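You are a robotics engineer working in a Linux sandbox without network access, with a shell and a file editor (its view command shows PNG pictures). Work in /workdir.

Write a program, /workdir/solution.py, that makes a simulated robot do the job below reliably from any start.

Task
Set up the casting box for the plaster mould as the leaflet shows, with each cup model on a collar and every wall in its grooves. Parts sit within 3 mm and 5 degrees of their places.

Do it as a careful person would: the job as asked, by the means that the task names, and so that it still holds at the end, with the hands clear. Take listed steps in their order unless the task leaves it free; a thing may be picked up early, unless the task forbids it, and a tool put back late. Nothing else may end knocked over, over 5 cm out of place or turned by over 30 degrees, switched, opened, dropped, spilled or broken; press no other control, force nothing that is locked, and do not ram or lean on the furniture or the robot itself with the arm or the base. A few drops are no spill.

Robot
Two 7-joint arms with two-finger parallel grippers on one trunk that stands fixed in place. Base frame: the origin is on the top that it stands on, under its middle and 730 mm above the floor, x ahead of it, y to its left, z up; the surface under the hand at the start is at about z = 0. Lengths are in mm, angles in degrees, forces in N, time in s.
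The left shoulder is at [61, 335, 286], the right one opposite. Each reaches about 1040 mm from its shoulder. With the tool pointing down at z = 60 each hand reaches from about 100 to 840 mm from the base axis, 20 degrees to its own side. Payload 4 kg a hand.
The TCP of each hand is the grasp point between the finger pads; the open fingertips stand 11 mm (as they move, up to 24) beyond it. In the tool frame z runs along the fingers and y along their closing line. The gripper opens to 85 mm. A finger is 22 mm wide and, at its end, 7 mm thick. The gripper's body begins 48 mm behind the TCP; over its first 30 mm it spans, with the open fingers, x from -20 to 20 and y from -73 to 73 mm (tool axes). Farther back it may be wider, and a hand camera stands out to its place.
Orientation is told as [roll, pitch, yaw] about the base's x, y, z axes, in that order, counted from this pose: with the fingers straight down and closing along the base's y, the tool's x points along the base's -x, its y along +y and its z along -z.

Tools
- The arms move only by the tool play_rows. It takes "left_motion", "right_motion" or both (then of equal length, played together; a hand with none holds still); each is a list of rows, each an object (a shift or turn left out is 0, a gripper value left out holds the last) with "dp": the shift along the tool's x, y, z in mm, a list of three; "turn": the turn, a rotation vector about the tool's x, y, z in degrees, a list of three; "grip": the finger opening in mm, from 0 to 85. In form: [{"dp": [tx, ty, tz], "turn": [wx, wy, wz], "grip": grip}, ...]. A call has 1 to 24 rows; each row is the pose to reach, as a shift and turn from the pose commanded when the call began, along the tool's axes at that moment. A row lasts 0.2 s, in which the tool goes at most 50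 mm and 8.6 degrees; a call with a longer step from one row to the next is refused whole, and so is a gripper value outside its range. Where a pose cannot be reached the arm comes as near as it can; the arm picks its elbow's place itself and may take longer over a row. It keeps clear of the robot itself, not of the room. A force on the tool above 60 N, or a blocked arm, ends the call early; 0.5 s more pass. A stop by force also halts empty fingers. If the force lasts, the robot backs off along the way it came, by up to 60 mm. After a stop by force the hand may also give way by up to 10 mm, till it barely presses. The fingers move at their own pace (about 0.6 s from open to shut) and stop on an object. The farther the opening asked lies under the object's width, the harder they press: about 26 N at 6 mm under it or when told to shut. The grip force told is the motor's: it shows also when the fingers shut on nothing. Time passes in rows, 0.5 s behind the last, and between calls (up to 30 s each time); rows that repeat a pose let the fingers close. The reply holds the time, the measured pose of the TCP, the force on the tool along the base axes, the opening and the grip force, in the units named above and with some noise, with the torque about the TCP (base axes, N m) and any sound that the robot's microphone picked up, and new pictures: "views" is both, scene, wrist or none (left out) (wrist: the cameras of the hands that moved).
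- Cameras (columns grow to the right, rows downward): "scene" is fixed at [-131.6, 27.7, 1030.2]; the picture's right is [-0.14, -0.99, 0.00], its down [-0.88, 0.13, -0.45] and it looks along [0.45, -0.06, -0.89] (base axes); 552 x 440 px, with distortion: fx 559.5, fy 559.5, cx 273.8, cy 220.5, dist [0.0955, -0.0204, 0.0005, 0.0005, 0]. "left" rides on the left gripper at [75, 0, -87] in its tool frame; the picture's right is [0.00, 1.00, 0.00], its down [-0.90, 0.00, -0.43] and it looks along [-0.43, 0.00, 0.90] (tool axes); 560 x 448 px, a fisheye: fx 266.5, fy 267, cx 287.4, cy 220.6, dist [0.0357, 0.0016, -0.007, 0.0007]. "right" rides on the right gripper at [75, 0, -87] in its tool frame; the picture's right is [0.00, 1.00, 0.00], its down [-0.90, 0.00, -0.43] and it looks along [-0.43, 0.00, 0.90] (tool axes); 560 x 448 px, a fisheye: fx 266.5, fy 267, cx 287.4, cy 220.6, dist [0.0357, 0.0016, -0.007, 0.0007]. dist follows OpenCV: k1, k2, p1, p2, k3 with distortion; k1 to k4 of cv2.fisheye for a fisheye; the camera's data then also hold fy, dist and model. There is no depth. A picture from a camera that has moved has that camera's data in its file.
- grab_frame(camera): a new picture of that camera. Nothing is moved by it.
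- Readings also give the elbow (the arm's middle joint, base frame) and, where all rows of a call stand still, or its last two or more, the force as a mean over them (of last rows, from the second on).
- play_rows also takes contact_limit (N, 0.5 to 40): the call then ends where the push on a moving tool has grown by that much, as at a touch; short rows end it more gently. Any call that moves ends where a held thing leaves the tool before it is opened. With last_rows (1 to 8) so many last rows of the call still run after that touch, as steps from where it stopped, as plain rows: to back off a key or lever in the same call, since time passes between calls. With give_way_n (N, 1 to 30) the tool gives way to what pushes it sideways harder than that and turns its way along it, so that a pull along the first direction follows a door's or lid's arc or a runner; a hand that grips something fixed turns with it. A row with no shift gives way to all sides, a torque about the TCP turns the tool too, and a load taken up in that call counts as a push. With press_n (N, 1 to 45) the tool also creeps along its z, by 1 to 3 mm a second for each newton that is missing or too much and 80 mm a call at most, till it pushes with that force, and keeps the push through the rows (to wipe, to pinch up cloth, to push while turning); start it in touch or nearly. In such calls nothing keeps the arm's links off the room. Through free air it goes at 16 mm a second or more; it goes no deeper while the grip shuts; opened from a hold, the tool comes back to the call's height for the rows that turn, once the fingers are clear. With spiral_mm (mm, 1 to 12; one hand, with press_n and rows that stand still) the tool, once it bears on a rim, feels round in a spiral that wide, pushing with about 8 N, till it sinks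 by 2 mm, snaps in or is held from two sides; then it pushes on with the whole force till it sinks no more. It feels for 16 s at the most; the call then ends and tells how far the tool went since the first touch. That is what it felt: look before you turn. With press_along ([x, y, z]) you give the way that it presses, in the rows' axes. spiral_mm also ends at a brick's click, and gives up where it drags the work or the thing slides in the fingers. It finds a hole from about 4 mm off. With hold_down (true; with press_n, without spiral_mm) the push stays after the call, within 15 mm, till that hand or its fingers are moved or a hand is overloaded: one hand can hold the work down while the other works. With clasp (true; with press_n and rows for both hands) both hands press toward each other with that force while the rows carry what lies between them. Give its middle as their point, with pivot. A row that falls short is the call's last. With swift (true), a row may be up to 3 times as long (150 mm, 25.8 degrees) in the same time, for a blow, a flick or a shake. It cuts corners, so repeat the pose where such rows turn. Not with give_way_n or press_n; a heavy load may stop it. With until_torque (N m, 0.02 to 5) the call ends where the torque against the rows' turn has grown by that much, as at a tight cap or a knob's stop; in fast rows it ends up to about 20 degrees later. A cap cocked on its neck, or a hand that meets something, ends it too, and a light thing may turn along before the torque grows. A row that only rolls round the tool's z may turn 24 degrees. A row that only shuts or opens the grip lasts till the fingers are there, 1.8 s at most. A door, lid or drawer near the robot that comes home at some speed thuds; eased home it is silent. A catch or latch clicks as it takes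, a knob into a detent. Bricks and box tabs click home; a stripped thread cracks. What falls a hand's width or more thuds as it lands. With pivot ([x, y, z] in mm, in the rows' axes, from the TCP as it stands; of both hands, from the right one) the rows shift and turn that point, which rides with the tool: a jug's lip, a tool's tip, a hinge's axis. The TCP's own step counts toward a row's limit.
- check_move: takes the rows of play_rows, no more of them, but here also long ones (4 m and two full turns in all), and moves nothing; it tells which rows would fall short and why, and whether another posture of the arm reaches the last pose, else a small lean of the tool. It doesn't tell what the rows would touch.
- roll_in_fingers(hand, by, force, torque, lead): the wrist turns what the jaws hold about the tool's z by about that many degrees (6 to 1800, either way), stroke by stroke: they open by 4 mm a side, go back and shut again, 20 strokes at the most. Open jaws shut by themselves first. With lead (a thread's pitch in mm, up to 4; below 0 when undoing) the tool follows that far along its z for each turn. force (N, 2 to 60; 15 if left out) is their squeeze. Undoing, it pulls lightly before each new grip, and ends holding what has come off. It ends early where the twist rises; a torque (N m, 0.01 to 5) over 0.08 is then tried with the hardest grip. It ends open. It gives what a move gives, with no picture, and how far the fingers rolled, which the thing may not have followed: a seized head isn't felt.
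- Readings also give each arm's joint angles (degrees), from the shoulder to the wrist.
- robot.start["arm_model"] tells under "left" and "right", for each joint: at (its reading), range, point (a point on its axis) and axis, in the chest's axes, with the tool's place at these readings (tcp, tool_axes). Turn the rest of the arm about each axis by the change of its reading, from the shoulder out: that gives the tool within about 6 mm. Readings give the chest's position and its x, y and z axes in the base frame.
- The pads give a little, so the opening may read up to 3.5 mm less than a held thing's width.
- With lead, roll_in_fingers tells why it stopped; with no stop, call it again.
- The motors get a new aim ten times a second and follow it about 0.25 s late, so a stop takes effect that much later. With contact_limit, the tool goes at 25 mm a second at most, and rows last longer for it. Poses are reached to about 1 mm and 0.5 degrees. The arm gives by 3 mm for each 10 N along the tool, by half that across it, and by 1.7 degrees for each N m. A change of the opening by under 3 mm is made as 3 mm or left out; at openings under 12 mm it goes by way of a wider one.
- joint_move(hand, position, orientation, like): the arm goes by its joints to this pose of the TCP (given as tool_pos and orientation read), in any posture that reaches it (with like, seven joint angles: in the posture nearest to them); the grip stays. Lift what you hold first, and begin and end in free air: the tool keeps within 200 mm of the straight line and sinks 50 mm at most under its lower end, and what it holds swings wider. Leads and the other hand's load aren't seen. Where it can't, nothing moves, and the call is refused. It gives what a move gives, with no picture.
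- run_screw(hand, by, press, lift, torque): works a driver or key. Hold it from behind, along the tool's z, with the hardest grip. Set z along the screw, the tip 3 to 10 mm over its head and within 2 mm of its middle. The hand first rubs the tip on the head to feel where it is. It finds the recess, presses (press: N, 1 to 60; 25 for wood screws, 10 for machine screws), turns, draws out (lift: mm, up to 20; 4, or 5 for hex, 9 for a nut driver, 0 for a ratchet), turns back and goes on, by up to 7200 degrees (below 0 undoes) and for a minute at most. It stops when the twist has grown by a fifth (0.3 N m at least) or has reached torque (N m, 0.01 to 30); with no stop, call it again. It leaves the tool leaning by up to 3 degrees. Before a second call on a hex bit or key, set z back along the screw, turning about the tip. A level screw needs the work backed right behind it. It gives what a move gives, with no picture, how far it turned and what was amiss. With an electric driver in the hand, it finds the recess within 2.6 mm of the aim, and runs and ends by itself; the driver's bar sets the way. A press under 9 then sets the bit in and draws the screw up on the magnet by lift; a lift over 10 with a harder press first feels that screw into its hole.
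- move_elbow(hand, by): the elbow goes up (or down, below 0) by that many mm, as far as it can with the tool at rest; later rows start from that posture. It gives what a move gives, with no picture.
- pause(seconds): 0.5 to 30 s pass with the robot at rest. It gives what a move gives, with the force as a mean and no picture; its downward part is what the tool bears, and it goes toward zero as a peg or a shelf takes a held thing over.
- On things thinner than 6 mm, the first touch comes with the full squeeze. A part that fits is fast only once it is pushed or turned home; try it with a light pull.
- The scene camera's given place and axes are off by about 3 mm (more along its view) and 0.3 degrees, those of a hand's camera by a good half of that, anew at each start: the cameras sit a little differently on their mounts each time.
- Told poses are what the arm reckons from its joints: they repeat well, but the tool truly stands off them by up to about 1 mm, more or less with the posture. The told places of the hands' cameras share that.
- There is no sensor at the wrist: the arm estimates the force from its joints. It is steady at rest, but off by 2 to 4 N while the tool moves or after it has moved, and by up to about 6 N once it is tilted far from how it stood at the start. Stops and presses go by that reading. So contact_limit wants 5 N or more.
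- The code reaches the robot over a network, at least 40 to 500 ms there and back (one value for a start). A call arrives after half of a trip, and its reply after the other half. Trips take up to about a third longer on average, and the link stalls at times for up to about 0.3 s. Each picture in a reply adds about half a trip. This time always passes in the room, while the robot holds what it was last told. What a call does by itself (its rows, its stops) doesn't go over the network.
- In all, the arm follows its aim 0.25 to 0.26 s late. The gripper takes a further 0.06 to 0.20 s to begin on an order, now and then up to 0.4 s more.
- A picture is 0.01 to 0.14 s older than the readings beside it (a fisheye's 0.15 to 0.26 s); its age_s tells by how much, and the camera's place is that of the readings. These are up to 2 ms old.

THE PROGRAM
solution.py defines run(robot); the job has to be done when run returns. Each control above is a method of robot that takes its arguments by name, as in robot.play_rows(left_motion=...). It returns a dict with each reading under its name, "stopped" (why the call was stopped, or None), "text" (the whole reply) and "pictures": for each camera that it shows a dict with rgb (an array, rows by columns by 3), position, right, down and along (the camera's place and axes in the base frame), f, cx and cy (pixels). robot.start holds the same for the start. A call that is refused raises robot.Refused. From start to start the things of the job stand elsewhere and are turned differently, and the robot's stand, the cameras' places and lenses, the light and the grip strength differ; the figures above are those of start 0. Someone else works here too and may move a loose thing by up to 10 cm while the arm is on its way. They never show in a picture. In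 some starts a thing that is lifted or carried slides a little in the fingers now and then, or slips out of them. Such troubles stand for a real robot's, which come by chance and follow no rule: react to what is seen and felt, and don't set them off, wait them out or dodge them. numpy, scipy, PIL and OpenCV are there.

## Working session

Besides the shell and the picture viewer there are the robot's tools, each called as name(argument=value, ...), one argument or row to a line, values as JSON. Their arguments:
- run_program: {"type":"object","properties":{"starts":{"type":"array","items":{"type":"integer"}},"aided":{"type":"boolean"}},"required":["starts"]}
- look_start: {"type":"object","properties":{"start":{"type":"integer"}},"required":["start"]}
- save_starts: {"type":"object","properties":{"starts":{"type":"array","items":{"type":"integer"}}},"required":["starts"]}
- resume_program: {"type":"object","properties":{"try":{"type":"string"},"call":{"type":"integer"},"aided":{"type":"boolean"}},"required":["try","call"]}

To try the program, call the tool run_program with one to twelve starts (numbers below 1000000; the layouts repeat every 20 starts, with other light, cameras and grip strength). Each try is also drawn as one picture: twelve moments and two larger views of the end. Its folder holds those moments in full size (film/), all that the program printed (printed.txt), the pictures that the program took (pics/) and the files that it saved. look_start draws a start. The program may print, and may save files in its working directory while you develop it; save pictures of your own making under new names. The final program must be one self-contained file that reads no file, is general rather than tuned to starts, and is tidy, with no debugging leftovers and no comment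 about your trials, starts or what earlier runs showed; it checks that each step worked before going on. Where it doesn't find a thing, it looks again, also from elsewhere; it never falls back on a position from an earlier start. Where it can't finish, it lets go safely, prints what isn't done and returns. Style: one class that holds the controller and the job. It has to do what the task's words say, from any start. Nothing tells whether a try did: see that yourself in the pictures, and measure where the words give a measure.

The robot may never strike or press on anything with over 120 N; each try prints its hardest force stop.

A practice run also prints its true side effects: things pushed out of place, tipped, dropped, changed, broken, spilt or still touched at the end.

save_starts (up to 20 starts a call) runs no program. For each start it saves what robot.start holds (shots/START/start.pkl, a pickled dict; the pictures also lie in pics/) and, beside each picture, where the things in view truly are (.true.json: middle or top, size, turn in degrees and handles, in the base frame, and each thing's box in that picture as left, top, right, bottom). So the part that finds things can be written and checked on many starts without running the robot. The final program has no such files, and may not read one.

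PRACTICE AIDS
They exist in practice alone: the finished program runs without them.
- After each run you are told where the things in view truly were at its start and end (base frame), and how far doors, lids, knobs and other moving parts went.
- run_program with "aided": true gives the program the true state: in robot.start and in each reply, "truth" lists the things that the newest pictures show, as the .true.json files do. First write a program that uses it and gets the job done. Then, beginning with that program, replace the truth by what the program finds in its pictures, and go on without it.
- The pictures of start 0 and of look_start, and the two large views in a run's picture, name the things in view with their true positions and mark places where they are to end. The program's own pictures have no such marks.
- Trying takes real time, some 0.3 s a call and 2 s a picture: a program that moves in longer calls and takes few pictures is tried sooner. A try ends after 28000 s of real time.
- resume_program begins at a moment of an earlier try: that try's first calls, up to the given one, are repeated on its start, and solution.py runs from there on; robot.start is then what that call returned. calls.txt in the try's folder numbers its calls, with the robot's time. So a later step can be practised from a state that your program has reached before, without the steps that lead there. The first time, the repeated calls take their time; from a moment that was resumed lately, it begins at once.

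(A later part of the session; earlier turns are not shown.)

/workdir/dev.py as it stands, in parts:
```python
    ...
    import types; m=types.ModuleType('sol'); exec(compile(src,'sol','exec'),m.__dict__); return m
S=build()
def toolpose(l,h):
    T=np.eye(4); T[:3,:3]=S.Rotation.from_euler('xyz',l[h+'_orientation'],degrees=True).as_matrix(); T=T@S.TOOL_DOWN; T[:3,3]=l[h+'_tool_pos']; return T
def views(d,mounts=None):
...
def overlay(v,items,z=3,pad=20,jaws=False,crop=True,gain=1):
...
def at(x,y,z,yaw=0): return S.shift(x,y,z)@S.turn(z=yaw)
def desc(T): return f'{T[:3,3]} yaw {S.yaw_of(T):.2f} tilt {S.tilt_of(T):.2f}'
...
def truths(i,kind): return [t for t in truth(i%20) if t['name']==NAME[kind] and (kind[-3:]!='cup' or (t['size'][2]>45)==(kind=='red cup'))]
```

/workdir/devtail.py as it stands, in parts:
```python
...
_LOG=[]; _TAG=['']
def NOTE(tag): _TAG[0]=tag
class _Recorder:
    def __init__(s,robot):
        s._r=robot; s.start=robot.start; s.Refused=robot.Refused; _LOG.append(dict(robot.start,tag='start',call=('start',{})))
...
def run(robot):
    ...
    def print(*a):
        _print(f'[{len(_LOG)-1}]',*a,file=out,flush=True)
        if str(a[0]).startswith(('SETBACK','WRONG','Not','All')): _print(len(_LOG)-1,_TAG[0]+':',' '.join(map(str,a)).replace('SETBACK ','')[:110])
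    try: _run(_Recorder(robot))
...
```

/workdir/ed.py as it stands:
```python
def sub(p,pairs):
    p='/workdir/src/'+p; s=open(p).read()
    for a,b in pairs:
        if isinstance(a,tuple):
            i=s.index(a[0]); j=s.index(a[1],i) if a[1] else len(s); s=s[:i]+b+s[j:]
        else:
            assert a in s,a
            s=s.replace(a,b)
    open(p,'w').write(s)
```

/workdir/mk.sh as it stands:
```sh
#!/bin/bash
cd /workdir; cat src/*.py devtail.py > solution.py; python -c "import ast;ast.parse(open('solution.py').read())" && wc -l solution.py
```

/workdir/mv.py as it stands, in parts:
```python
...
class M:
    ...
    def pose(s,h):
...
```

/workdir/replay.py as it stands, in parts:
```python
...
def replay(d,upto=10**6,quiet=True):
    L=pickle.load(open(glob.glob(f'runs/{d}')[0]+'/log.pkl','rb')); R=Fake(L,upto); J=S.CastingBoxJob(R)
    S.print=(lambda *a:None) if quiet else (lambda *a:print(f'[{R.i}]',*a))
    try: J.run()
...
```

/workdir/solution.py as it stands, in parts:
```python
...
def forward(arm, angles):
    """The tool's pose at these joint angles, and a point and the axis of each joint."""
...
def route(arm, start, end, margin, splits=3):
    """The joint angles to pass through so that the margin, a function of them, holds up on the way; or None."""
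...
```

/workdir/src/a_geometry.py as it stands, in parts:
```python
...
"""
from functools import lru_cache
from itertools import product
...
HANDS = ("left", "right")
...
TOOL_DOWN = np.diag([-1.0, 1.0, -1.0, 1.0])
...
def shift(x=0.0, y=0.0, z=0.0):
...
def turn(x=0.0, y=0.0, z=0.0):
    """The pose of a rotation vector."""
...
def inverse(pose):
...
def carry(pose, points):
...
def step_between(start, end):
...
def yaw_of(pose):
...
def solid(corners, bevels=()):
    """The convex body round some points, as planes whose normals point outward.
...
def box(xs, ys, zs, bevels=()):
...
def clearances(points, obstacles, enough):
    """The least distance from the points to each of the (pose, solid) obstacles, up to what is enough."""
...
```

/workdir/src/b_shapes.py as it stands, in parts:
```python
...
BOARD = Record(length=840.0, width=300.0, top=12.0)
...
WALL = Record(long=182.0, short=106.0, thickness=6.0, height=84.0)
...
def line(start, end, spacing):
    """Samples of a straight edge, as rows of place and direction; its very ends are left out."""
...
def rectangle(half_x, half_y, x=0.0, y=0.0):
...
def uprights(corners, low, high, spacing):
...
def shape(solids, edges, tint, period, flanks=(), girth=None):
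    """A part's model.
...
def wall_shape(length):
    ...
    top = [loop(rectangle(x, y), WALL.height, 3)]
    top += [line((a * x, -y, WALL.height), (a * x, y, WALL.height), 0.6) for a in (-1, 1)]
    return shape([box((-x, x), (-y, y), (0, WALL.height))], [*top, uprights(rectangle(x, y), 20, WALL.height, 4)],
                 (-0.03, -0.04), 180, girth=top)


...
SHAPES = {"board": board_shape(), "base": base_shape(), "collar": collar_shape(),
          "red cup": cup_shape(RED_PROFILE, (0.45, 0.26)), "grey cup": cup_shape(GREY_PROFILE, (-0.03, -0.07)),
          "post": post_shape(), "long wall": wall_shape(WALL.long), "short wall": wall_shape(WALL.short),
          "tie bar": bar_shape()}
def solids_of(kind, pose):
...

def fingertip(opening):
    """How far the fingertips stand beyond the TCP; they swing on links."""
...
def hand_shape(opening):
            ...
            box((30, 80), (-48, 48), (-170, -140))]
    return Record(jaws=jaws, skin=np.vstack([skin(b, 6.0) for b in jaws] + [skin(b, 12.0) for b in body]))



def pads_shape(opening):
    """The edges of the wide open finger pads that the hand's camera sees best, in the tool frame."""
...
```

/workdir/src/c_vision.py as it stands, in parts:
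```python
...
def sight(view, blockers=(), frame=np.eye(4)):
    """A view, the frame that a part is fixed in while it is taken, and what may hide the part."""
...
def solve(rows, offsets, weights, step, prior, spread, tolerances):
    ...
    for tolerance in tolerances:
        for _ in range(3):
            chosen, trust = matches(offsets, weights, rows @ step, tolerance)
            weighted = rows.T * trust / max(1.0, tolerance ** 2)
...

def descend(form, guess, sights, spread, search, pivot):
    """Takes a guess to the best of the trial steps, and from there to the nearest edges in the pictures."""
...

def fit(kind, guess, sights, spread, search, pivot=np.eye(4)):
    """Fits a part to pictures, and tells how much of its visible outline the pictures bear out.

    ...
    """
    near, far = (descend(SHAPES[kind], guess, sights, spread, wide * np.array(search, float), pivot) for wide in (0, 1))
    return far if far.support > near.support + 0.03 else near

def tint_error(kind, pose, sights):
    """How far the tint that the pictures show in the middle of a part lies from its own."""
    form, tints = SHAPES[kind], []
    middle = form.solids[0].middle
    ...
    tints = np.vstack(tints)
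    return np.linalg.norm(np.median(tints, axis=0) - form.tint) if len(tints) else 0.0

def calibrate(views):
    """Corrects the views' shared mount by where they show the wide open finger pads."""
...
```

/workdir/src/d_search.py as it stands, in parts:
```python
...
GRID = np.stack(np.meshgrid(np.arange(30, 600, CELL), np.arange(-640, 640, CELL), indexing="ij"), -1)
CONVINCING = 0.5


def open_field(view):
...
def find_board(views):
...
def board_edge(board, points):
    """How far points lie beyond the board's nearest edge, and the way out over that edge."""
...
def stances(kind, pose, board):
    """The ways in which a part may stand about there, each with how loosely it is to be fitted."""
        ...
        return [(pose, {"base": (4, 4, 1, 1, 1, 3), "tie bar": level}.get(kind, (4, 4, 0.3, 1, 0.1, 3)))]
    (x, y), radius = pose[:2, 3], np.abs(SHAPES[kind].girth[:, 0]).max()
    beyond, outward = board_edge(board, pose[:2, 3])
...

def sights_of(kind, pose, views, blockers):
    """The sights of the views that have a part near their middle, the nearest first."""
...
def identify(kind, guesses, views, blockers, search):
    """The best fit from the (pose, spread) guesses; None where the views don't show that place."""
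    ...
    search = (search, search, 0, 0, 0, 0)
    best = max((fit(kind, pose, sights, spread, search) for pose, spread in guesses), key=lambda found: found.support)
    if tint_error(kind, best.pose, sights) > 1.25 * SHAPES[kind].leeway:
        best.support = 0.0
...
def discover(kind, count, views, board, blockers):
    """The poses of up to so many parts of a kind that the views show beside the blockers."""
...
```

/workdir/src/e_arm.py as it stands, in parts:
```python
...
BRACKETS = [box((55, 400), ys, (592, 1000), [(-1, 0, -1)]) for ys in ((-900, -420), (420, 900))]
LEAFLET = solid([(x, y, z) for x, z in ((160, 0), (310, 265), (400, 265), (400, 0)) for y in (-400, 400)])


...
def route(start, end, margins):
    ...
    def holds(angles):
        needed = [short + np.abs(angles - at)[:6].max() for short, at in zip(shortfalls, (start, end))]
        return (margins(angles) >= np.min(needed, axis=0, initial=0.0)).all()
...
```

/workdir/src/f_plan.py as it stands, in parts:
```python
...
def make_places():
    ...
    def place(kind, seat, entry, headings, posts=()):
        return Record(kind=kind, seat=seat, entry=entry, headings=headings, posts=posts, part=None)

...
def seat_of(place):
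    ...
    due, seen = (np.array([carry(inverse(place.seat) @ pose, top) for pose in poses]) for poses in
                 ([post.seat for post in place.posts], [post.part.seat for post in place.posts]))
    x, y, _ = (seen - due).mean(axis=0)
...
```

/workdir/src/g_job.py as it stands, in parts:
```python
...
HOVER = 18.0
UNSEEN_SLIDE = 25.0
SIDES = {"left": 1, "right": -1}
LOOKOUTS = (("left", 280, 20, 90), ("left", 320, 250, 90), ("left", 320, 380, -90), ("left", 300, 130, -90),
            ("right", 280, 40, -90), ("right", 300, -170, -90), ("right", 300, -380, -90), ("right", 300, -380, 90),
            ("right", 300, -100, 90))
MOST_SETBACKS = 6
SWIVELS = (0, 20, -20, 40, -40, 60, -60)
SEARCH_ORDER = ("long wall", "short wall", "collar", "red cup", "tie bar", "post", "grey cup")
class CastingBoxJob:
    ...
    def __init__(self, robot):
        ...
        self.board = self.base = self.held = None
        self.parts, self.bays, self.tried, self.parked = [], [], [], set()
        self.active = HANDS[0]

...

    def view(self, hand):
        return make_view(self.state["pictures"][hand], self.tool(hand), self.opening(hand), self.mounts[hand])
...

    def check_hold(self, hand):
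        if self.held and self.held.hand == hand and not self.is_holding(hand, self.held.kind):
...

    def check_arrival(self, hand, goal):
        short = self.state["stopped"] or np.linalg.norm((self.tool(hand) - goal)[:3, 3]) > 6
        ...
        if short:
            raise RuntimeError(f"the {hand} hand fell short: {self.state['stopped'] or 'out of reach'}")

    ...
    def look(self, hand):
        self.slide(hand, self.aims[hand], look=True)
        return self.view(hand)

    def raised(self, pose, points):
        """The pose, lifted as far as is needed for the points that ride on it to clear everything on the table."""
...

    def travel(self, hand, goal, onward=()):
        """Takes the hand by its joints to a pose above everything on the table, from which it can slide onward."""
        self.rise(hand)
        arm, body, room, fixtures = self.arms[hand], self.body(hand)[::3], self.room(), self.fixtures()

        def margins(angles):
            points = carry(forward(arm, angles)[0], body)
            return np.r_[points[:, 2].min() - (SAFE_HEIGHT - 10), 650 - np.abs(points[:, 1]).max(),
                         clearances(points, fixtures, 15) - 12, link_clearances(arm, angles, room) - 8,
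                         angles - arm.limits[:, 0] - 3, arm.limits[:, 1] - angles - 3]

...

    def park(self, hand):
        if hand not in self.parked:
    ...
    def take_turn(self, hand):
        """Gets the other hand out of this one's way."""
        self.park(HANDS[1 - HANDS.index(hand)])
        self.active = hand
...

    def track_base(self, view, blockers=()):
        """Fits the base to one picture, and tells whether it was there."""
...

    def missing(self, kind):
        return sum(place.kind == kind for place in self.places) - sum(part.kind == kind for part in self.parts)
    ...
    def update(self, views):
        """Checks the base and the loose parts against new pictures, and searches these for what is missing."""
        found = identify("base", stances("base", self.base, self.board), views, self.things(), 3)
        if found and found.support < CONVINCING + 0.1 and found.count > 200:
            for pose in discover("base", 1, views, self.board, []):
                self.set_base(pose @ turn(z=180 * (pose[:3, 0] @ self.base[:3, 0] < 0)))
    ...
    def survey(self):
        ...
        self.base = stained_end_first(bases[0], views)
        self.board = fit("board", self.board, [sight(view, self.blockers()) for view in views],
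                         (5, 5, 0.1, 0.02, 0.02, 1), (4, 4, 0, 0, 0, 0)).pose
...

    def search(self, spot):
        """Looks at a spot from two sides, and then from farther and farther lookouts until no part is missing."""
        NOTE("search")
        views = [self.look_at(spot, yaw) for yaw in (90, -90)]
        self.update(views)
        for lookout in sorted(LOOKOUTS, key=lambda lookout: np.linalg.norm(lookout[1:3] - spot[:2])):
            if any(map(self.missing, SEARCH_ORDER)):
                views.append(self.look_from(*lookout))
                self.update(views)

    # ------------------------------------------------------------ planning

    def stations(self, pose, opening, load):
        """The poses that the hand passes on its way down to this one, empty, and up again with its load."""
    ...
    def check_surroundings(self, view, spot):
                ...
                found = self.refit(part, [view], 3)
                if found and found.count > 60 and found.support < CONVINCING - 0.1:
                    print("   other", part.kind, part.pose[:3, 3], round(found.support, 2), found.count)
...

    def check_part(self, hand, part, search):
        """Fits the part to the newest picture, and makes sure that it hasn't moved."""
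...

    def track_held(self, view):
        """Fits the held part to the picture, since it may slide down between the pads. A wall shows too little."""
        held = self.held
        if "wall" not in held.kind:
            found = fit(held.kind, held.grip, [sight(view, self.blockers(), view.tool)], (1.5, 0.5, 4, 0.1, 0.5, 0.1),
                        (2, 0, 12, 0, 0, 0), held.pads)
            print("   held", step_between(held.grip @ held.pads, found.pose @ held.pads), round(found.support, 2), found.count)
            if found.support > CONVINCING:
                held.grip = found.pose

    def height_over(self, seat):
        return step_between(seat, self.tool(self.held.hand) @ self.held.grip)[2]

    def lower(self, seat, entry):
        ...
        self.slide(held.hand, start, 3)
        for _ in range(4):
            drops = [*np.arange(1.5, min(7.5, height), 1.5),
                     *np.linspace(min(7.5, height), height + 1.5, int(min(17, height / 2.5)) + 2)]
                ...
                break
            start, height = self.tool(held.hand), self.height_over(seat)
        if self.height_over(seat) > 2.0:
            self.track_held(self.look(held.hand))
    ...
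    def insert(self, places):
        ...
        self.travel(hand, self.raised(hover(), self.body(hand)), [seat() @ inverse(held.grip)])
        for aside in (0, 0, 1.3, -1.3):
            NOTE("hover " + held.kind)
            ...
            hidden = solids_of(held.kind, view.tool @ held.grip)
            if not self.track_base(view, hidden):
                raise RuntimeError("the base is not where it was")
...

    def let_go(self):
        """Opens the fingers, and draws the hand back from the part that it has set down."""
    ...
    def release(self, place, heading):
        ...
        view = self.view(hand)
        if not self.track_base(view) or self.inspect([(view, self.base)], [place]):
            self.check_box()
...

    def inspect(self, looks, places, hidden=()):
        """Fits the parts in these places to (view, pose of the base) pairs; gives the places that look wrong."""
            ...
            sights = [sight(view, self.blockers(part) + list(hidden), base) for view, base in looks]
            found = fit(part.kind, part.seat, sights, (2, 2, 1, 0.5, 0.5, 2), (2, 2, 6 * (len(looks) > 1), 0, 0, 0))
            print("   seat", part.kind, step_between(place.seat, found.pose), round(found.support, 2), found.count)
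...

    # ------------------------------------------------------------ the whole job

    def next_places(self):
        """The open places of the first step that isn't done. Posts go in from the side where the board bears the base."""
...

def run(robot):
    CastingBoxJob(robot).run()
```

View /workdir/view/a.png

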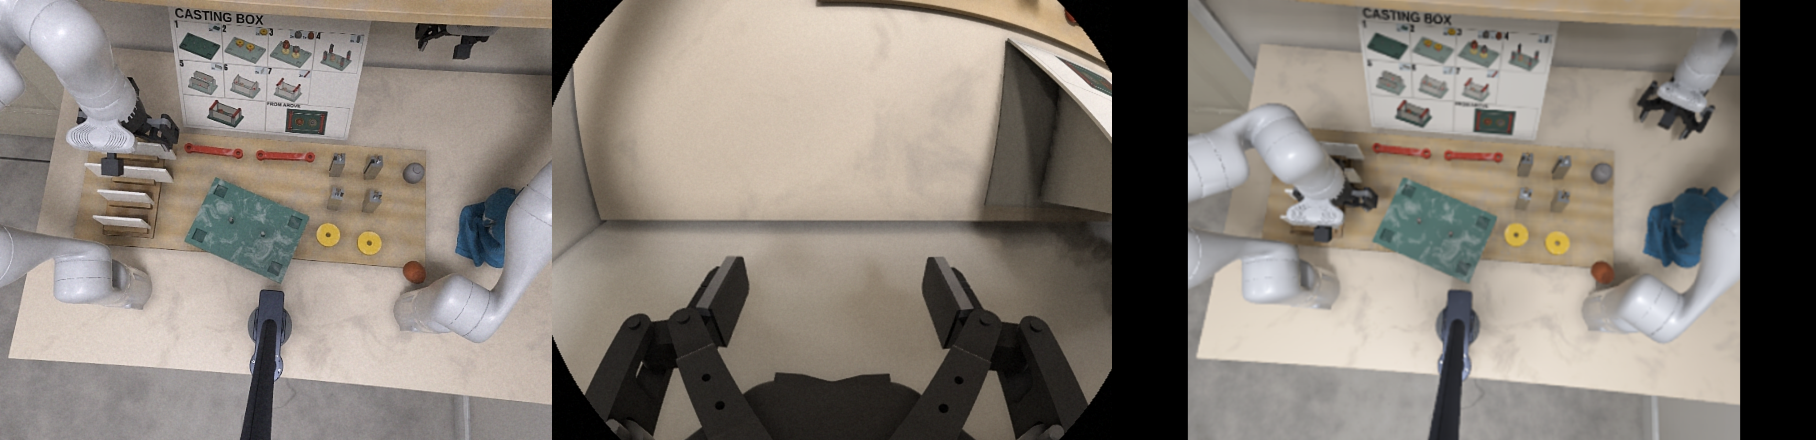

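```bash
cd /workdir; python - <<'E'
from ed import sub
sub('e_arm.py',[
("for y in (-400, 400)])\n","for y in (-250, 250)])\nIDLE_HAND = box((-70, 105), (-85, 85), (-350, 25))\n"),
("short + np.abs(angles - at)[:6].max()","short + 1.5 * np.abs(angles - at)[:6].max()"),
])
sub('b_shapes.py',[
("def fingertip(",'''def assembly(parts):
    """The base and the parts that are seated on it, as one shape."""
    base, seated = SHAPES["base"], [(SHAPES[part.kind], part.seat) for part in parts if part.seat is not None]
    edges = [np.hstack([carry(seat, form.edges[:, :3]), form.edges[:, 3:] @ seat[:3, :3].T]) for form, seat in seated]
    solids = [solid(carry(seat, body.corners)) for form, seat in seated for body in form.solids]
    return Record(edges=np.vstack([base.edges, *edges]), solids=base.solids + solids, flanks=base.flanks)


def fingertip('''),
("for b in body]))\n\n\n\n","for b in body]))\n\n\n")])
sub('c_vision.py',[
("def fit(kind, guess,","def fit(form, guess,"),
("Fits a part to pictures, and tells","Fits a shape to pictures, and tells"),
("descend(SHAPES[kind], guess","descend(form, guess"),
])
sub('d_search.py',[("fit(kind, pose, sights, spread, search) for","fit(SHAPES[kind], pose, sights, spread, search) for")])
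sub('g_job.py',[
("        arm, body, room, fixtures = self.arms[hand], self.body(hand)[::3], self.room(), self.fixtures()\n",
 "        arm, body, idle = self.arms[hand], self.body(hand)[::3], [(self.tool(OTHER[hand]), IDLE_HAND)]\n        room, fixtures = self.room() + idle, self.fixtures() + idle\n"),
("650 - np.abs(points[:, 1]).max(),\n","650 - np.abs(points[:, 1]).max(),\n                         self.board[0, 3] + 260 - points[:, 0].max(),\n"),
("self.park(HANDS[1 - HANDS.index(hand)])","self.park(OTHER[hand])"),
('SIDES = {"left": 1, "right": -1}\n','SIDES = {"left": 1, "right": -1}\nOTHER = {"left": "right", "right": "left"}\n'),
('fit("board", self.board,','fit(SHAPES["board"], self.board,'),
('found = fit(part.kind, part.seat,','found = fit(SHAPES[part.kind], part.seat,'),
(('    def track_base(','    def missing('),'''    def track_base(self, views, hidden=()):
        """Fits the base, with all that is seated on it, to pictures, and tells whether it was there."""
        loose = [solid for part in self.parts if part.seat is None for solid in solids_of(part.kind, part.pose)]
        sights = [sight(view, loose + list(hidden)) for view in views]
        found = fit(assembly(self.parts), self.base, sights, (3, 3, 1, 0.5, 0.5, 2), (4, 4, 0, 0, 0, 2))
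        print("   base", step_between(self.base, found.pose), round(found.support, 2), found.count)
        if found.support > CONVINCING and found.count > 60:
            self.set_base(found.pose)
            return True
        return False

'''),
("self.track_base(view, hidden)","self.track_base([view], hidden)"),
("self.track_base(view)","self.track_base([view])"),
(('    def track_held(','    def height_over('),'''    def track_held(self, view):
        """Fits the held part to the picture, since it may slide and tip between the pads. A wall shows too little."""
        held = self.held
        if "wall" not in held.kind:
            sights = [sight(view, self.blockers(), view.tool)]
            square, tipped = (fit(SHAPES[held.kind], held.grip, sights, spread, (2, 0, 12, 0, 0, 0), held.pads)
                              for spread in ((1.5, 0.5, 4, 0.1, 0.5, 0.1), (3, 1, 6, 3, 5, 0.1)))
            found = tipped if tipped.support > square.support + 0.1 else square
            print("   held", step_between(held.grip @ held.pads, found.pose @ held.pads), round(square.support, 2), round(tipped.support, 2), found.count)
            if found.support > CONVINCING:
                held.grip = found.pose

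'''),
("            start, height = self.tool(held.hand), self.height_over(seat)\n","            start, height = shift(*(self.tool(held.hand) - start)[:3, 3]) @ start, self.height_over(seat)\n"),
("        for _ in range(4):\n            drops","        for _ in range(3):\n            drops"),
])
E
python t4.py | grep -E "^(35|15|155|0|6|102) |ERR"; cat > t5.py <<'E'
# assembly fit on logged check views
from dev import *
import types
S.NOTE=lambda t:None; S.print=lambda *a:None
for d,base in (('015_start3',None),('015_start37',None),('015_start31',None)):
    mounts={}; V=views('runs/'+d,mounts)
    for h in S.HANDS: S.calibrate([v for v in V if v.hand==h and v.tag=='survey'])
    SV=[v for v in V if v.tag=='survey']; B=S.find_board(SV); base=S.discover('base',1,SV,B,[])[0]
    txt=open(f'runs/{d}/log.txt').read().split('\n')[1]; yaw=float(txt.split()[-1])
    if abs((S.yaw_of(base)-yaw+180)%360-180)>90: base=base@S.turn(z=180)
    places=[p for s in S.make_places() for p in s]
    C=[v for v in V if v.tag=='check']
    for v in C:
        done=sum(1 for w in V if w.tag.startswith('release') and w.n<v.n)
        if done<8: continue
        parts=[S.Record(kind=p.kind,seat=p.seat) for p in places[:done]]
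        f=S.fit(S.assembly(parts),base,[S.sight(v)],(3, 3, 1, 0.5, 0.5, 2), (4, 4, 0, 0, 0, 2))
        out=[]
        for p in parts[4:]:
            bl=[s for q in parts if q is not p for s in S.solids_of(q.kind,f.pose@q.seat)]+S.solids_of('base',f.pose)
            g=S.fit(S.SHAPES[p.kind],p.seat,[S.sight(v,bl,f.pose)],(2, 2, 1, 0.5, 0.5, 2),(2,2,0,0,0,0)); out.append(f'{p.kind[0]}{np.linalg.norm(S.step_between(p.seat,g.pose)[:3]):.1f}/{g.support:.2f}')
        print(d,v.n,done,S.step_between(base,f.pose),round(f.support,2),f.count,*out)
E
python t5.py
```

```text
0 0.4 ('r', [316, -35, 453], 20) ('r', [428, -270, 349], 16) ('r', [332, -502, 242], 12) ('r', [290, -520, 190], 0) ('l', [280, 20, 200], 0)
6 0.2 ('r', [260, 14, 259], 7) ('r', [390, -454, 180], 11) ('r', [290, -520, 190], 0) ('l', [227, 108, 260], 8) ('l', [280, 20, 200], 0)
15 1.1 ('r', [323, -434, 211], 21) ('r', [304, -461, 307], 19) ('r', [290, -520, 190], 0) ('l', [280, 20, 200], 0)
102 0.3 ('r', [314, 24, 438], 16) ('r', [360, -300, 310], 10) ('r', [290, -520, 190], 0) ('l', [280, 20, 200], 0)
155 0.9 ('r', [452, -189, 170], 12) ('r', [321, -285, 176], 20) ('r', [309, -401, 171], 14) ('r', [290, -520, 190], 0) ('l', [280, 20, 200], 0)
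35 1.2 ('r', [510, -299, 174], 18) ('r', [218, -421, 241], 49) ('r', [290, -520, 190], 0) ('l', [280, 20, 200], 0)
015_start3 197 8 [ 0.3  -0.7  -0.12 -0.09 -0.32  0.11] 0.79 1233 p0.5/0.85 p0.4/0.84 p0.5/0.79 p0.8/0.79
015_start3 199 8 [-0.15 -0.1  -0.63 -0.03 -0.04  0.13] 0.81 1139 p1.3/0.80 p1.0/0.76 p0.4/0.87 p0.9/0.79
015_start3 236 10 [ 0.69  0.22  0.43  0.04 -0.28 -0.22] 0.78 1277 p0.5/0.82 p0.6/0.77 p0.6/0.88 p1.0/0.86 l0.2/0.92 l0.2/0.96
015_start3 238 10 [ 0.89  0.33  0.53  0.06 -0.29 -0.21] 0.8 1174 p0.9/0.77 p0.4/0.75 p0.5/0.89 p1.2/0.78 l0.2/0.89 l0.1/0.92
015_start3 272 12 [ 0.52  0.35  1.04  0.15 -0.26 -0.21] 0.76 1294 p0.1/0.83 p0.6/0.72 p0.6/0.79 p0.7/0.75 l0.6/0.91 l0.1/0.96 s0.1/0.97 s0.4/0.90
015_start3 274 12 [ 0.84  0.72  0.8   0.07 -0.27 -0.27] 0.8 1193 p0.7/0.81 p0.4/0.74 p0.6/0.88 p0.5/0.71 l0.2/0.91 l0.1/0.92 s0.4/0.97 s0.3/0.79
015_start3 311 14 [-0.17 -0.43  0.15  0.13 -0.33 -0.12] 0.72 1390 p0.3/0.78 p0.7/0.76 p0.4/0.63 p1.8/0.65 l0.3/0.90 l0.2/0.95 s0.0/0.00 s0.0/0.00 t1.9/0.84 t2.5/0.91
015_start3 313 14 [-0.15 -0.17  0.21 -0.02 -0.19 -0.17] 0.78 1232 p0.6/0.75 p0.3/0.63 p0.2/0.88 p1.5/0.63 l0.2/0.91 l0.2/0.91 s0.0/0.00 s0.0/0.00 t1.3/0.96 t1.5/0.90
015_start37 172 8 [-0.23  0.29 -0.5  -0.09  0.01 -0.24] 0.79 1113 p0.9/0.77 p0.3/0.78 p0.6/0.74 p1.2/0.82
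015_start37 174 8 [ 0.26  0.81 -0.43  0.01  0.07 -0.26] 0.8 1115 p0.8/0.72 p0.5/0.80 p0.8/0.73 p0.2/0.86
015_start37 209 10 [ 0.58 -0.16  0.32  0.12 -0.1  -0.08] 0.77 1168 p0.3/0.78 p0.6/0.67 p0.6/0.81 p0.3/0.83 l0.3/0.82 l0.4/0.94
015_start37 211 10 [ 0.13 -0.48  0.45 -0.23  0.25 -0.09] 0.78 1178 p1.1/0.72 p0.7/0.79 p0.3/0.87 p0.5/0.76 l0.2/0.83 l0.3/0.95
015_start37 247 12 [ 0.21 -0.33  0.71  0.02 -0.14 -0.03] 0.8 1185 p0.2/0.75 p0.4/0.70 p1.6/0.80 p0.4/0.89 l0.2/0.88 l0.4/0.94 s0.3/0.96 s0.1/0.95
015_start37 287 14 [-0.44  0.69  0.24  0.3  -0.07 -0.38] 0.75 1163 p0.2/0.76 p0.2/0.66 p2.1/0.76 p0.6/0.83 l0.3/0.88 l0.4/0.93 s0.0/0.00 s0.0/0.00 t2.0/0.91 t1.1/0.82
015_start31 241 8 [ 0.75 -0.74  1.17  0.   -0.04  0.04] 0.78 1217 p0.4/0.80 p0.6/0.83 p0.4/0.71 p0.4/0.74
015_start31 243 8 [-2.91 -1.16  0.85 -0.22  1.    0.08] 0.79 1211 p0.4/0.83 p0.9/0.82 p0.3/0.69 p0.5/0.76
015_start31 280 10 [-0.36  0.93  1.33  0.07  0.45  0.03] 0.77 1208 p1.7/0.82 p0.5/0.89 p0.8/0.73 p1.4/0.64 l0.4/0.89 l0.2/0.81
015_start31 282 10 [-0.91  0.82  1.26  0.06  0.46  0.01] 0.77 1201 p0.3/0.90 p1.6/0.77 p1.9/0.69 p0.2/0.77 l0.5/0.86 l0.2/0.82
015_start31 317 12 [-0.18  0.97  1.71  0.09  0.62 -0.03] 0.78 1230 p0.7/0.81 p0.8/0.87 p0.8/0.71 p0.7/0.63 l0.5/0.89 l0.2/0.83 s0.2/0.98 s0.2/0.95
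```

```bash
cd /workdir; cat > t6.py <<'E'
from dev import *
S.NOTE=lambda t:None; S.print=lambda *a:None
d='015_start26'
mounts={}; V=views('runs/'+d,mounts)
for h in S.HANDS: S.calibrate([v for v in V if v.hand==h and v.tag=='survey'])
P=at(205,356,24,90); ims=[]
W=[v for v in V if v.n in (233,234,236)]
for v in W:
    f=S.fit(S.SHAPES['short wall'],P,[S.sight(v)],(4,4,0.3,1,0.1,3),(8,8,0,0,0,0)); print(v.n,desc(f.pose),f.support,f.count)
    ims.append(overlay(v,[('short wall',f.pose,[])],z=3,pad=30))
f=S.fit(S.SHAPES['short wall'],P,[S.sight(v) for v in W],(4,4,2,1,0.1,3),(8,8,0,0,0,0)); print(desc(f.pose),f.support,f.count)
print([t['centre'] for t in truths(6,'short wall')])
H=max(i.shape[0] for i in ims); cv2.imwrite('view/a.png',np.hstack([np.pad(x,((0,H-x.shape[0]),(0,0),(0,0))) for x in ims])[...,::-1])
E
python t6.py
```

```text
233 [204.63 355.8   24.01] yaw 89.78 tilt 0.03 0.9559797071470513 144
234 [204.9  353.71  23.9 ] yaw 89.85 tilt 0.13 0.878711607591069 143
236 [204.92 356.84  24.05] yaw 90.05 tilt 0.08 0.8764140561117476 129
[204.74 355.72  24.05] yaw 89.90 tilt 0.04 0.8794823888560673 415
[[265.0, 355.0, 66.0], [205.0, 355.0, 66.0]]
```

View /workdir/view/a.png

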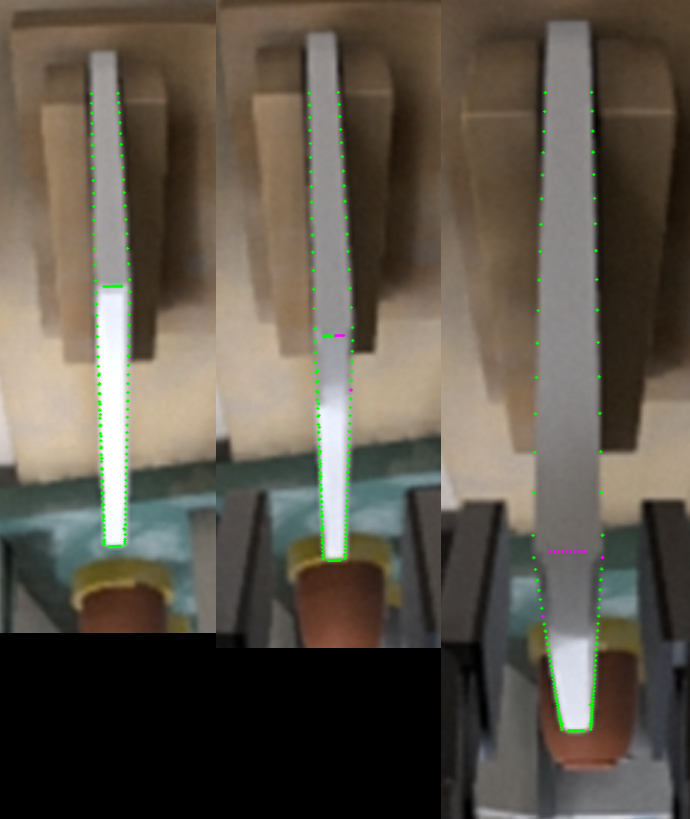

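```bash
cd /workdir; sed -i -E 's/^(\s*)print\("   /\1DEBUG("/; s/^(\s*)print\("board"/\1DEBUG("board"/; s/^(\s*)print\(plan.part/\1DEBUG(plan.part/' src/*.py; python - <<'E'
from ed import sub
sub('b_shapes.py',[
('''    top += [line((a * x, -y, WALL.height), (a * x, y, WALL.height), 0.6) for a in (-1, 1)]
    return shape([box((-x, x), (-y, y), (0, WALL.height))], [*top, uprights(rectangle(x, y), 20, WALL.height, 4)],
                 (-0.03, -0.04), 180, girth=top)
''','''    top += [line((a * x, -y, WALL.height), (a * x, y, WALL.height), 0.6) for a in (-1, 1)]
    ends = [uprights(rectangle(x, y), 20, WALL.height, 4)] + [line((a * x, -y, 0), (a * x, y, 0), 1) for a in (-1, 1)]
    return shape([box((-x, x), (-y, y), (0, WALL.height))], top + ends, (-0.03, -0.04), 180, girth=top)
''')])
sub('d_search.py',[
('''    (x, y), radius = pose[:2, 3]''','''    if pose[2, 3] > BOARD.top + 10:
        return [(pose, (4, 4, 2, 2, 2, 1))]
    (x, y), radius = pose[:2, 3]''')])
sub('f_plan.py',[
("posts=posts, part=None)","posts=posts, part=None, seen=seat)"),
("[post.part.seat for post in place.posts]","[post.seen for post in place.posts]")])
sub('g_job.py',[
("MOST_SETBACKS = 6\n","MOST_SETBACKS = 8\n"),
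("        self.parts, self.bays, self.tried, self.parked = [], [], [], set()\n","        self.parts, self.bays, self.tried, self.snags, self.parked = [], [], [], [], set()\n"),
('''    def view(self, hand):''','''    def angles(self, hand):
        return np.array(self.state[f"{hand}_joint angles"], float)

    def view(self, hand):'''),
(("    def travel(","    def park("),'''    def swing(self, hand, pose, angles):
        orientation = Rotation.from_matrix((pose @ TOOL_DOWN)[:3, :3]).as_euler("xyz", degrees=True)
        self.state = self.robot.joint_move(hand=hand, position=pose[:3, 3].tolist(), orientation=orientation.tolist(),
                                           like=angles.tolist())

    def travel(self, hand, goal, onward=()):
        """Takes the hand by its joints to a pose above everything on the table, from which it can slide onward.

        An arm that meets something goes back, and keeps away from that posture from then on.
        """
        self.rise(hand)
        arm, body, idle = self.arms[hand], self.body(hand)[::3], [(self.tool(OTHER[hand]), IDLE_HAND)]
        room, fixtures = self.room() + idle, self.fixtures() + idle

        def margins(angles):
            points = carry(forward(arm, angles)[0], body)
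            return np.r_[points[:, 2].min() - (SAFE_HEIGHT - 10), 650 - np.abs(points[:, 1]).max(),
                         self.board[0, 3] + 260 - points[:, 0].max(), clearances(points, fixtures, 15) - 12,
                         link_clearances(arm, angles, room) - 8, angles - arm.limits[:, 0] - 3,
                         arm.limits[:, 1] - angles - 3,
                         [np.abs(angles - snag)[:4].max() - 12 for other, snag in self.snags if other == hand]]

        ends = self.postures(hand, [goal, *onward])
        way = ends and route(self.angles(hand), ends[0], margins)
        if not way:
            raise RuntimeError(f"the {hand} hand finds no clear way")
        self.parked.discard(hand)
        for angles, pose in zip(way, [forward(arm, angles)[0] for angles in way[:-1]] + [goal]):
            before = self.tool(hand), self.angles(hand)
            try:
                self.swing(hand, pose, angles)
            except self.robot.Refused:
                self.snags.append((hand, (before[1] + angles) / 2))
                raise
            if self.state["stopped"] and not self.has_lost(hand):
                self.snags.append((hand, self.angles(hand)))
                self.swing(hand, *before)
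            self.check_arrival(hand, pose)

'''),
(("    def check_hold(","    def check_arrival("),'''    def has_lost(self, hand):
        return self.held is not None and self.held.hand == hand and not self.is_holding(hand, self.held.kind)

    def check_hold(self, hand):
        if self.has_lost(hand):
            kind, self.held = self.held.kind, None
            raise RuntimeError(f"the {kind} has slipped out of the fingers")

'''),
("self.state['stopped'] or 'out of reach'","self.state['stopped'] or 'its way is barred'"),
(("    def check_part(","    def track_held("),'''    def check_part(self, part, views):
        """Fits the part to the newest picture and then to all of them, and makes sure that it hasn't moved."""
        before = part.pose
        for some, search in ((views[-1:], 8), (views, 3)):
            found = self.refit(part, some, search)
            DEBUG("part", *([step_between(part.pose, found.pose), round(found.support, 2), found.count] if found else []))
            if found and found.support > DOUBTFUL:
                part.pose = aligned(part.kind, found.pose, before)
            elif found or some is views:
                raise RuntimeError(f"the {part.kind} is not where it was")
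        step = step_between(before, part.pose)
        if np.linalg.norm(step[:3]) > 6 or np.linalg.norm(step[3:]) > 8:
            raise RuntimeError(f"the {part.kind} has moved")

    def pick(self, plan):
        hand, part, grasp, width = plan.hand, plan.part, plan.way.tool, GRASPS[plan.part.kind].width
        NOTE("approach " + part.kind)
        self.take_turn(hand)
        self.tried.append((hand, part.pose @ grasp))
        above, *onward = self.stations(part.pose @ grasp, width + 16, carry(inverse(grasp), SHAPES[part.kind].skin))
        self.travel(hand, above, onward)
        views = [self.look(hand)]
        self.check_surroundings(views[0], part.pose[:3, 3])
        self.slide(hand, part.pose @ grasp @ shift(z=-STANDOFF), grip=width + 16, look=True)
        views.append(self.view(hand))
        self.check_part(part, views)
        self.slide(hand, part.pose @ grasp @ shift(z=5 - STANDOFF), 3)
        if not self.slide(hand, part.pose @ grasp, 5, contact_limit=10, look=True):
            raise RuntimeError(f"the fingers met something at the {part.kind}")
        views.append(self.view(hand))
        self.check_part(part, views)
        if np.linalg.norm(step_between(self.tool(hand), part.pose @ grasp)[:3]) > 1.5:
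            self.slide(hand, part.pose @ grasp, 3)
        grip = inverse(self.tool(hand)) @ part.pose
        NOTE("grip " + part.kind)
        self.slide(hand, self.aims[hand], grip=width - 12)
        DEBUG("grip", step_between(inverse(grasp), grip), self.opening(hand))
        if not self.is_holding(hand, part.kind):
            self.slide(hand, self.aims[hand], grip=width + 16)
            raise RuntimeError(f"the fingers missed the {part.kind}")
        self.forget(part)
        self.held = Record(kind=part.kind, hand=hand, grip=squared(grip, inverse(grasp)), pads=plan.way.pads,
                           origin=part.pose)
        self.slide(hand, shift(z=25) @ self.aims[hand], 8)

'''),
("found.support < CONVINCING - 0.1:","found.support < DOUBTFUL:"),
(("        for aside in (0, 0, 1.3, -1.3):","    def let_go("),'''        aside = 0.0
        for steps in (0, 1, -1, 2, -2):
            NOTE("hover " + held.kind)
            self.slide(hand, hover(), look=True)
            view = self.view(hand)
            self.track_held(view)
            hidden = solids_of(held.kind, view.tool @ held.grip)
            if not self.track_base([view], hidden):
                raise RuntimeError("the base is not where it was")
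            for post in place.posts:
                self.inspect(post, [(view, self.base)], hidden)
            NOTE("lower " + held.kind)
            if self.lower(seat() @ shift(*steps * aside * held.pads[:3, 0]), place.entry):
                return self.release(place, heading)
            tipped = step_between(seat() @ held.pads, self.tool(hand) @ held.grip @ held.pads)[4]
            aside = aside or np.copysign(2.5 if "wall" in held.kind else 1.0, tipped)
            climb = place.entry + HOVER - self.height_over(seat())
            self.slide(hand, shift(*climb * seat()[:3, 2]) @ self.aims[hand], 8)
        raise RuntimeError(f"the {held.kind} doesn't go home")

'''),
('''        if not self.track_base([view]) or self.inspect([(view, self.base)], [place]):
''','''        if not self.track_base([view]) or self.inspect(place, [(view, self.base)]) != "home":
'''),
(("    def inspect(","    # ------------------------------------------------------------ the whole job"),'''    def inspect(self, place, looks, hidden=()):
        """What (view, pose of the base) pairs show of a place: that it is hidden, empty, or its part askew or home."""
        sights = [sight(view, self.blockers(place.part) + list(hidden), base) for view, base in looks]
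        found = fit(SHAPES[place.kind], place.seat, sights, (2, 2, 1, 0.5, 0.5, 2),
                    (2, 2, 12 * (len(looks) > 1), 0, 0, 0))
        DEBUG("seat", place.kind, step_between(place.seat, found.pose), round(found.support, 2), found.count)
        if found.count < 40:
            return "hidden"
        if found.support < DOUBTFUL or not (place.part or found.support > CONVINCING and
                                            has_tint(place.kind, found.pose, sights)):
            return "empty"
        place.seen = found.pose
        distance, angle = misfit(place, found.pose)
        return "home" if distance < 4 and angle < 5 else "askew"

    def check_box(self):
        """Looks at the box from two sides, and takes note of which parts are in their places."""
        NOTE("check")
        looks = []
        for yaw in (90, -90):
            view = self.look_at(self.base[:3, 3], yaw)
            if not self.track_base([view]):
                raise RuntimeError("the base is not where it was")
            looks.append((view, self.base))
        for place in [place for place in self.places if place.part] + self.open_places():
            if place.part or self.missing(place.kind):
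                state = self.inspect(place, looks)
                if state == "home" and not place.part:
                    place.part = Record(kind=place.kind, pose=self.base @ place.seat, seat=place.seat)
                    self.parts.append(place.part)
                elif state in ("empty", "askew"):
                    DEBUG("WRONG", place.kind, state)
                    self.forget(place.part)
                if state == "askew":
                    self.parts.append(Record(kind=place.kind, pose=self.base @ place.seen, seat=None))

'''),
(("    def next_places(","def run(robot)"),'''    def open_places(self):
        """The open places of the first step that isn't done."""
        return next(filter(None, ([place for place in step if place.part is None] for step in self.steps)), [])

    def next_places(self):
        """The places to choose from. Posts go in from the side where the board bears the base."""
        places = self.open_places()
        if places[0].kind == "post":
            return [min(places, key=lambda place: board_edge(self.board, (self.base @ place.seat)[:2, 3])[0])]
        return places

    def build(self):
        if self.base is None:
            self.survey()
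        while step := self.open_places():
            places = self.next_places()
            plan = self.plan(places)
            if plan is None:
                raise RuntimeError(f"no {places[0].kind} is to be had")
            DEBUG(plan.part.kind, plan.hand, plan.part.pose[:3, 3], "lean", round(plan.way.lean), "cost", round(plan.cost), self.state["time"])
            self.pick(plan)
            self.insert(places)
            if all(place.part for place in step):
                self.check_box()

    def free_hand(self):
        """Puts back what the hand holds, or else draws the empty hand back from where it works."""
        if self.held:
            self.put_back()
        elif self.aims[self.active][2, 3] < SAFE_HEIGHT:
            self.slide(self.active, self.aims[self.active] @ shift(z=-30), 10)

    def recover(self):
        """Frees the hand, and looks anew at where it was."""
        NOTE("recover")
        spot = self.aims[self.active][:3, 3]
        self.free_hand()
        if self.base is not None:
            self.search(spot)
        elif self.board is None:
            for hand in HANDS:
                self.slide(hand, shift(x=-15) @ self.aims[hand] @ turn(z=15))

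    def attempt(self, action, *arguments):
        try:
            action(*arguments)
            return True
        except (RuntimeError, self.robot.Refused) as error:
            print(f"Setback: {error}.")
            return False

    def run(self):
        setbacks, done = Counter(), self.attempt(self.build)
        while not done and max(setbacks.values(), default=0) < MOST_SETBACKS:
            setbacks[sum(place.part is None for place in self.places)] += 1
            done = self.attempt(self.recover) and self.attempt(self.build)
        if not self.attempt(self.free_hand) and self.held:
            self.attempt(self.set_down)
        for hand in HANDS * (self.board is not None):
            self.attempt(self.park, hand)
        left = [place.kind for place in self.places if place.part is None]
        print("All parts are in their places." if done else f"Not done: {', '.join(left) or 'the last check'}.")


'''),
('''    def inspect(self, place''','''    def set_down(self):
        """Lowers the held part where it is, until it bears on something, and lets go of it."""
        hand = self.held.hand
        lowest = carry(self.aims[hand], self.body(hand))[:, 2].min()
        self.slide(hand, shift(z=-lowest) @ self.aims[hand], 4, contact_limit=8)
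        self.let_go()

    def inspect(self, place'''),
(("    def search(","    # ------------------------------------------------------------ planning"),'''    def search(self, spot):
        """Looks at a spot from two sides. While a part is missing, it looks at the box and from all lookouts, too."""
        NOTE("search")
        views = [self.look_at(spot, yaw) for yaw in (90, -90)]
        self.update(views)
        if any(map(self.missing, SEARCH_ORDER)) or not self.open_places():
            self.check_box()
        for lookout in sorted(LOOKOUTS, key=lambda lookout: np.linalg.norm(lookout[1:3] - spot[:2])):
            if any(map(self.missing, SEARCH_ORDER)):
                views.append(self.look_from(*lookout))
                self.update(views)

'''),
('''        found = identify("base", stances("base", self.base, self.board), views, self.things(), 3)
        if found and found.support < CONVINCING + 0.1 and found.count > 200:
            for pose''','''        near = [view for view, _, _ in sights_of("base", self.base, views, [])]
        if near and not self.track_base(near):
            for pose'''),
('''self.slide(hand, self.aims[hand], look=True)
        return''','''self.slide(hand, self.aims[hand], look=True)
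        return'''),
])
sub('a_geometry.py',[("from functools import","from collections import Counter\nfrom functools import")])
sub('c_vision.py',[
(("def tint_error(","    form, tints"),'''def has_tint(kind, pose, sights):
    """Whether the pictures show a part's own tint in its middle, or nothing of that."""
'''),
("    return np.linalg.norm(np.median(tints, axis=0) - form.tint) if len(tints) else 0.0","    return not len(tints) or np.linalg.norm(np.median(tints, axis=0) - form.tint) < 1.25 * form.leeway")])
sub('d_search.py',[
("    if tint_error(kind, best.pose, sights) > 1.25 * SHAPES[kind].leeway:","    if not has_tint(kind, best.pose, sights):"),
("CONVINCING = 0.5\n","CONVINCING = 0.5\nDOUBTFUL = 0.4\n"),
("def sights_of(",'''def aligned(kind, pose, like):
    """The pose, for a round part turned about its axis to the heading of the other one."""
    return pose if SHAPES[kind].period else pose @ turn(z=yaw_of(inverse(pose) @ like))


def sights_of(''')])
E
python - <<'E'
s=open('/workdir/devtail.py').read()
s=s.replace("def NOTE(tag): _TAG[0]=tag\n","def NOTE(tag): _TAG[0]=tag\ndef DEBUG(*a): print(*a)\n").replace("('SETBACK','WRONG','Not','All')","('Setback','WRONG','Not','All')").replace("'SETBACK '","'Setback: '")
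open('/workdir/devtail.py','w').write(s)
s=open('/workdir/dev.py').read().replace("S=build()\n","S=build(); S.NOTE=lambda t:None; S.DEBUG=lambda *a:None\n"); open('/workdir/dev.py','w').write(s)
s=open('/workdir/replay.py').read().replace("S.print=(","S.print=S.DEBUG=("); open('/workdir/replay.py','w').write(s)
E
grep -n "def update" -A 22 src/g_job.py; ./mk.sh; python -m pyflakes solution.py 2>/dev/null | head; python -c "import ast;ast.parse(open('solution.py').read())"
```

```text
237:    def update(self, views):
238-        """Checks the base and the loose parts against new pictures, and searches these for what is missing."""
239-        near = [view for view, _, _ in sights_of("base", self.base, views, [])]
240-        if near and not self.track_base(near):
241-            for pose in discover("base", 1, views, self.board, []):
242-                self.set_base(pose @ turn(z=180 * (pose[:3, 0] @ self.base[:3, 0] < 0)))
243-        for part in [part for part in self.parts if part.seat is None]:
244-            found = self.refit(part, views)
245-            if found and found.support < CONVINCING:
246-                DEBUG("gone", part.kind, part.pose[:3, 3], round(found.support, 2), found.count)
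247-                self.forget(part)
248-            elif found:
249-                part.pose = found.pose
250-        for kind in filter(self.missing, SEARCH_ORDER):
251-            for pose in discover(kind, self.missing(kind), views, self.board, self.blockers() + self.bays * ("wall" not in kind)):
252-                DEBUG("found", kind, pose[:3, 3], round(tilt_of(pose)))
253-                self.parts.append(Record(kind=kind, pose=pose, seat=None))
254-                self.bays += [(pose, HOLDER_BAY)] * ("wall" in kind)
255-
256-    def survey(self):
257-        """Calibrates the cameras, and finds the board, the base and the parts."""
258-        NOTE("survey")
259-        self.board = find_board([self.look(hand) for hand in HANDS])
1524 solution.py
```

```bash
cd /workdir; python - <<'E'
from ed import sub
sub('g_job.py',[
("self.board = find_board([self.look(hand) for hand in HANDS])","self.board = find_board([self.glance(hand) for hand in HANDS])"),
('''    def raised(self''','''    def glance(self, hand):
        self.state = self.robot.grab_frame(camera=hand)
        return self.view(hand)

    def raised(self''')])
E
./mk.sh
```

```text
1528 solution.py
```

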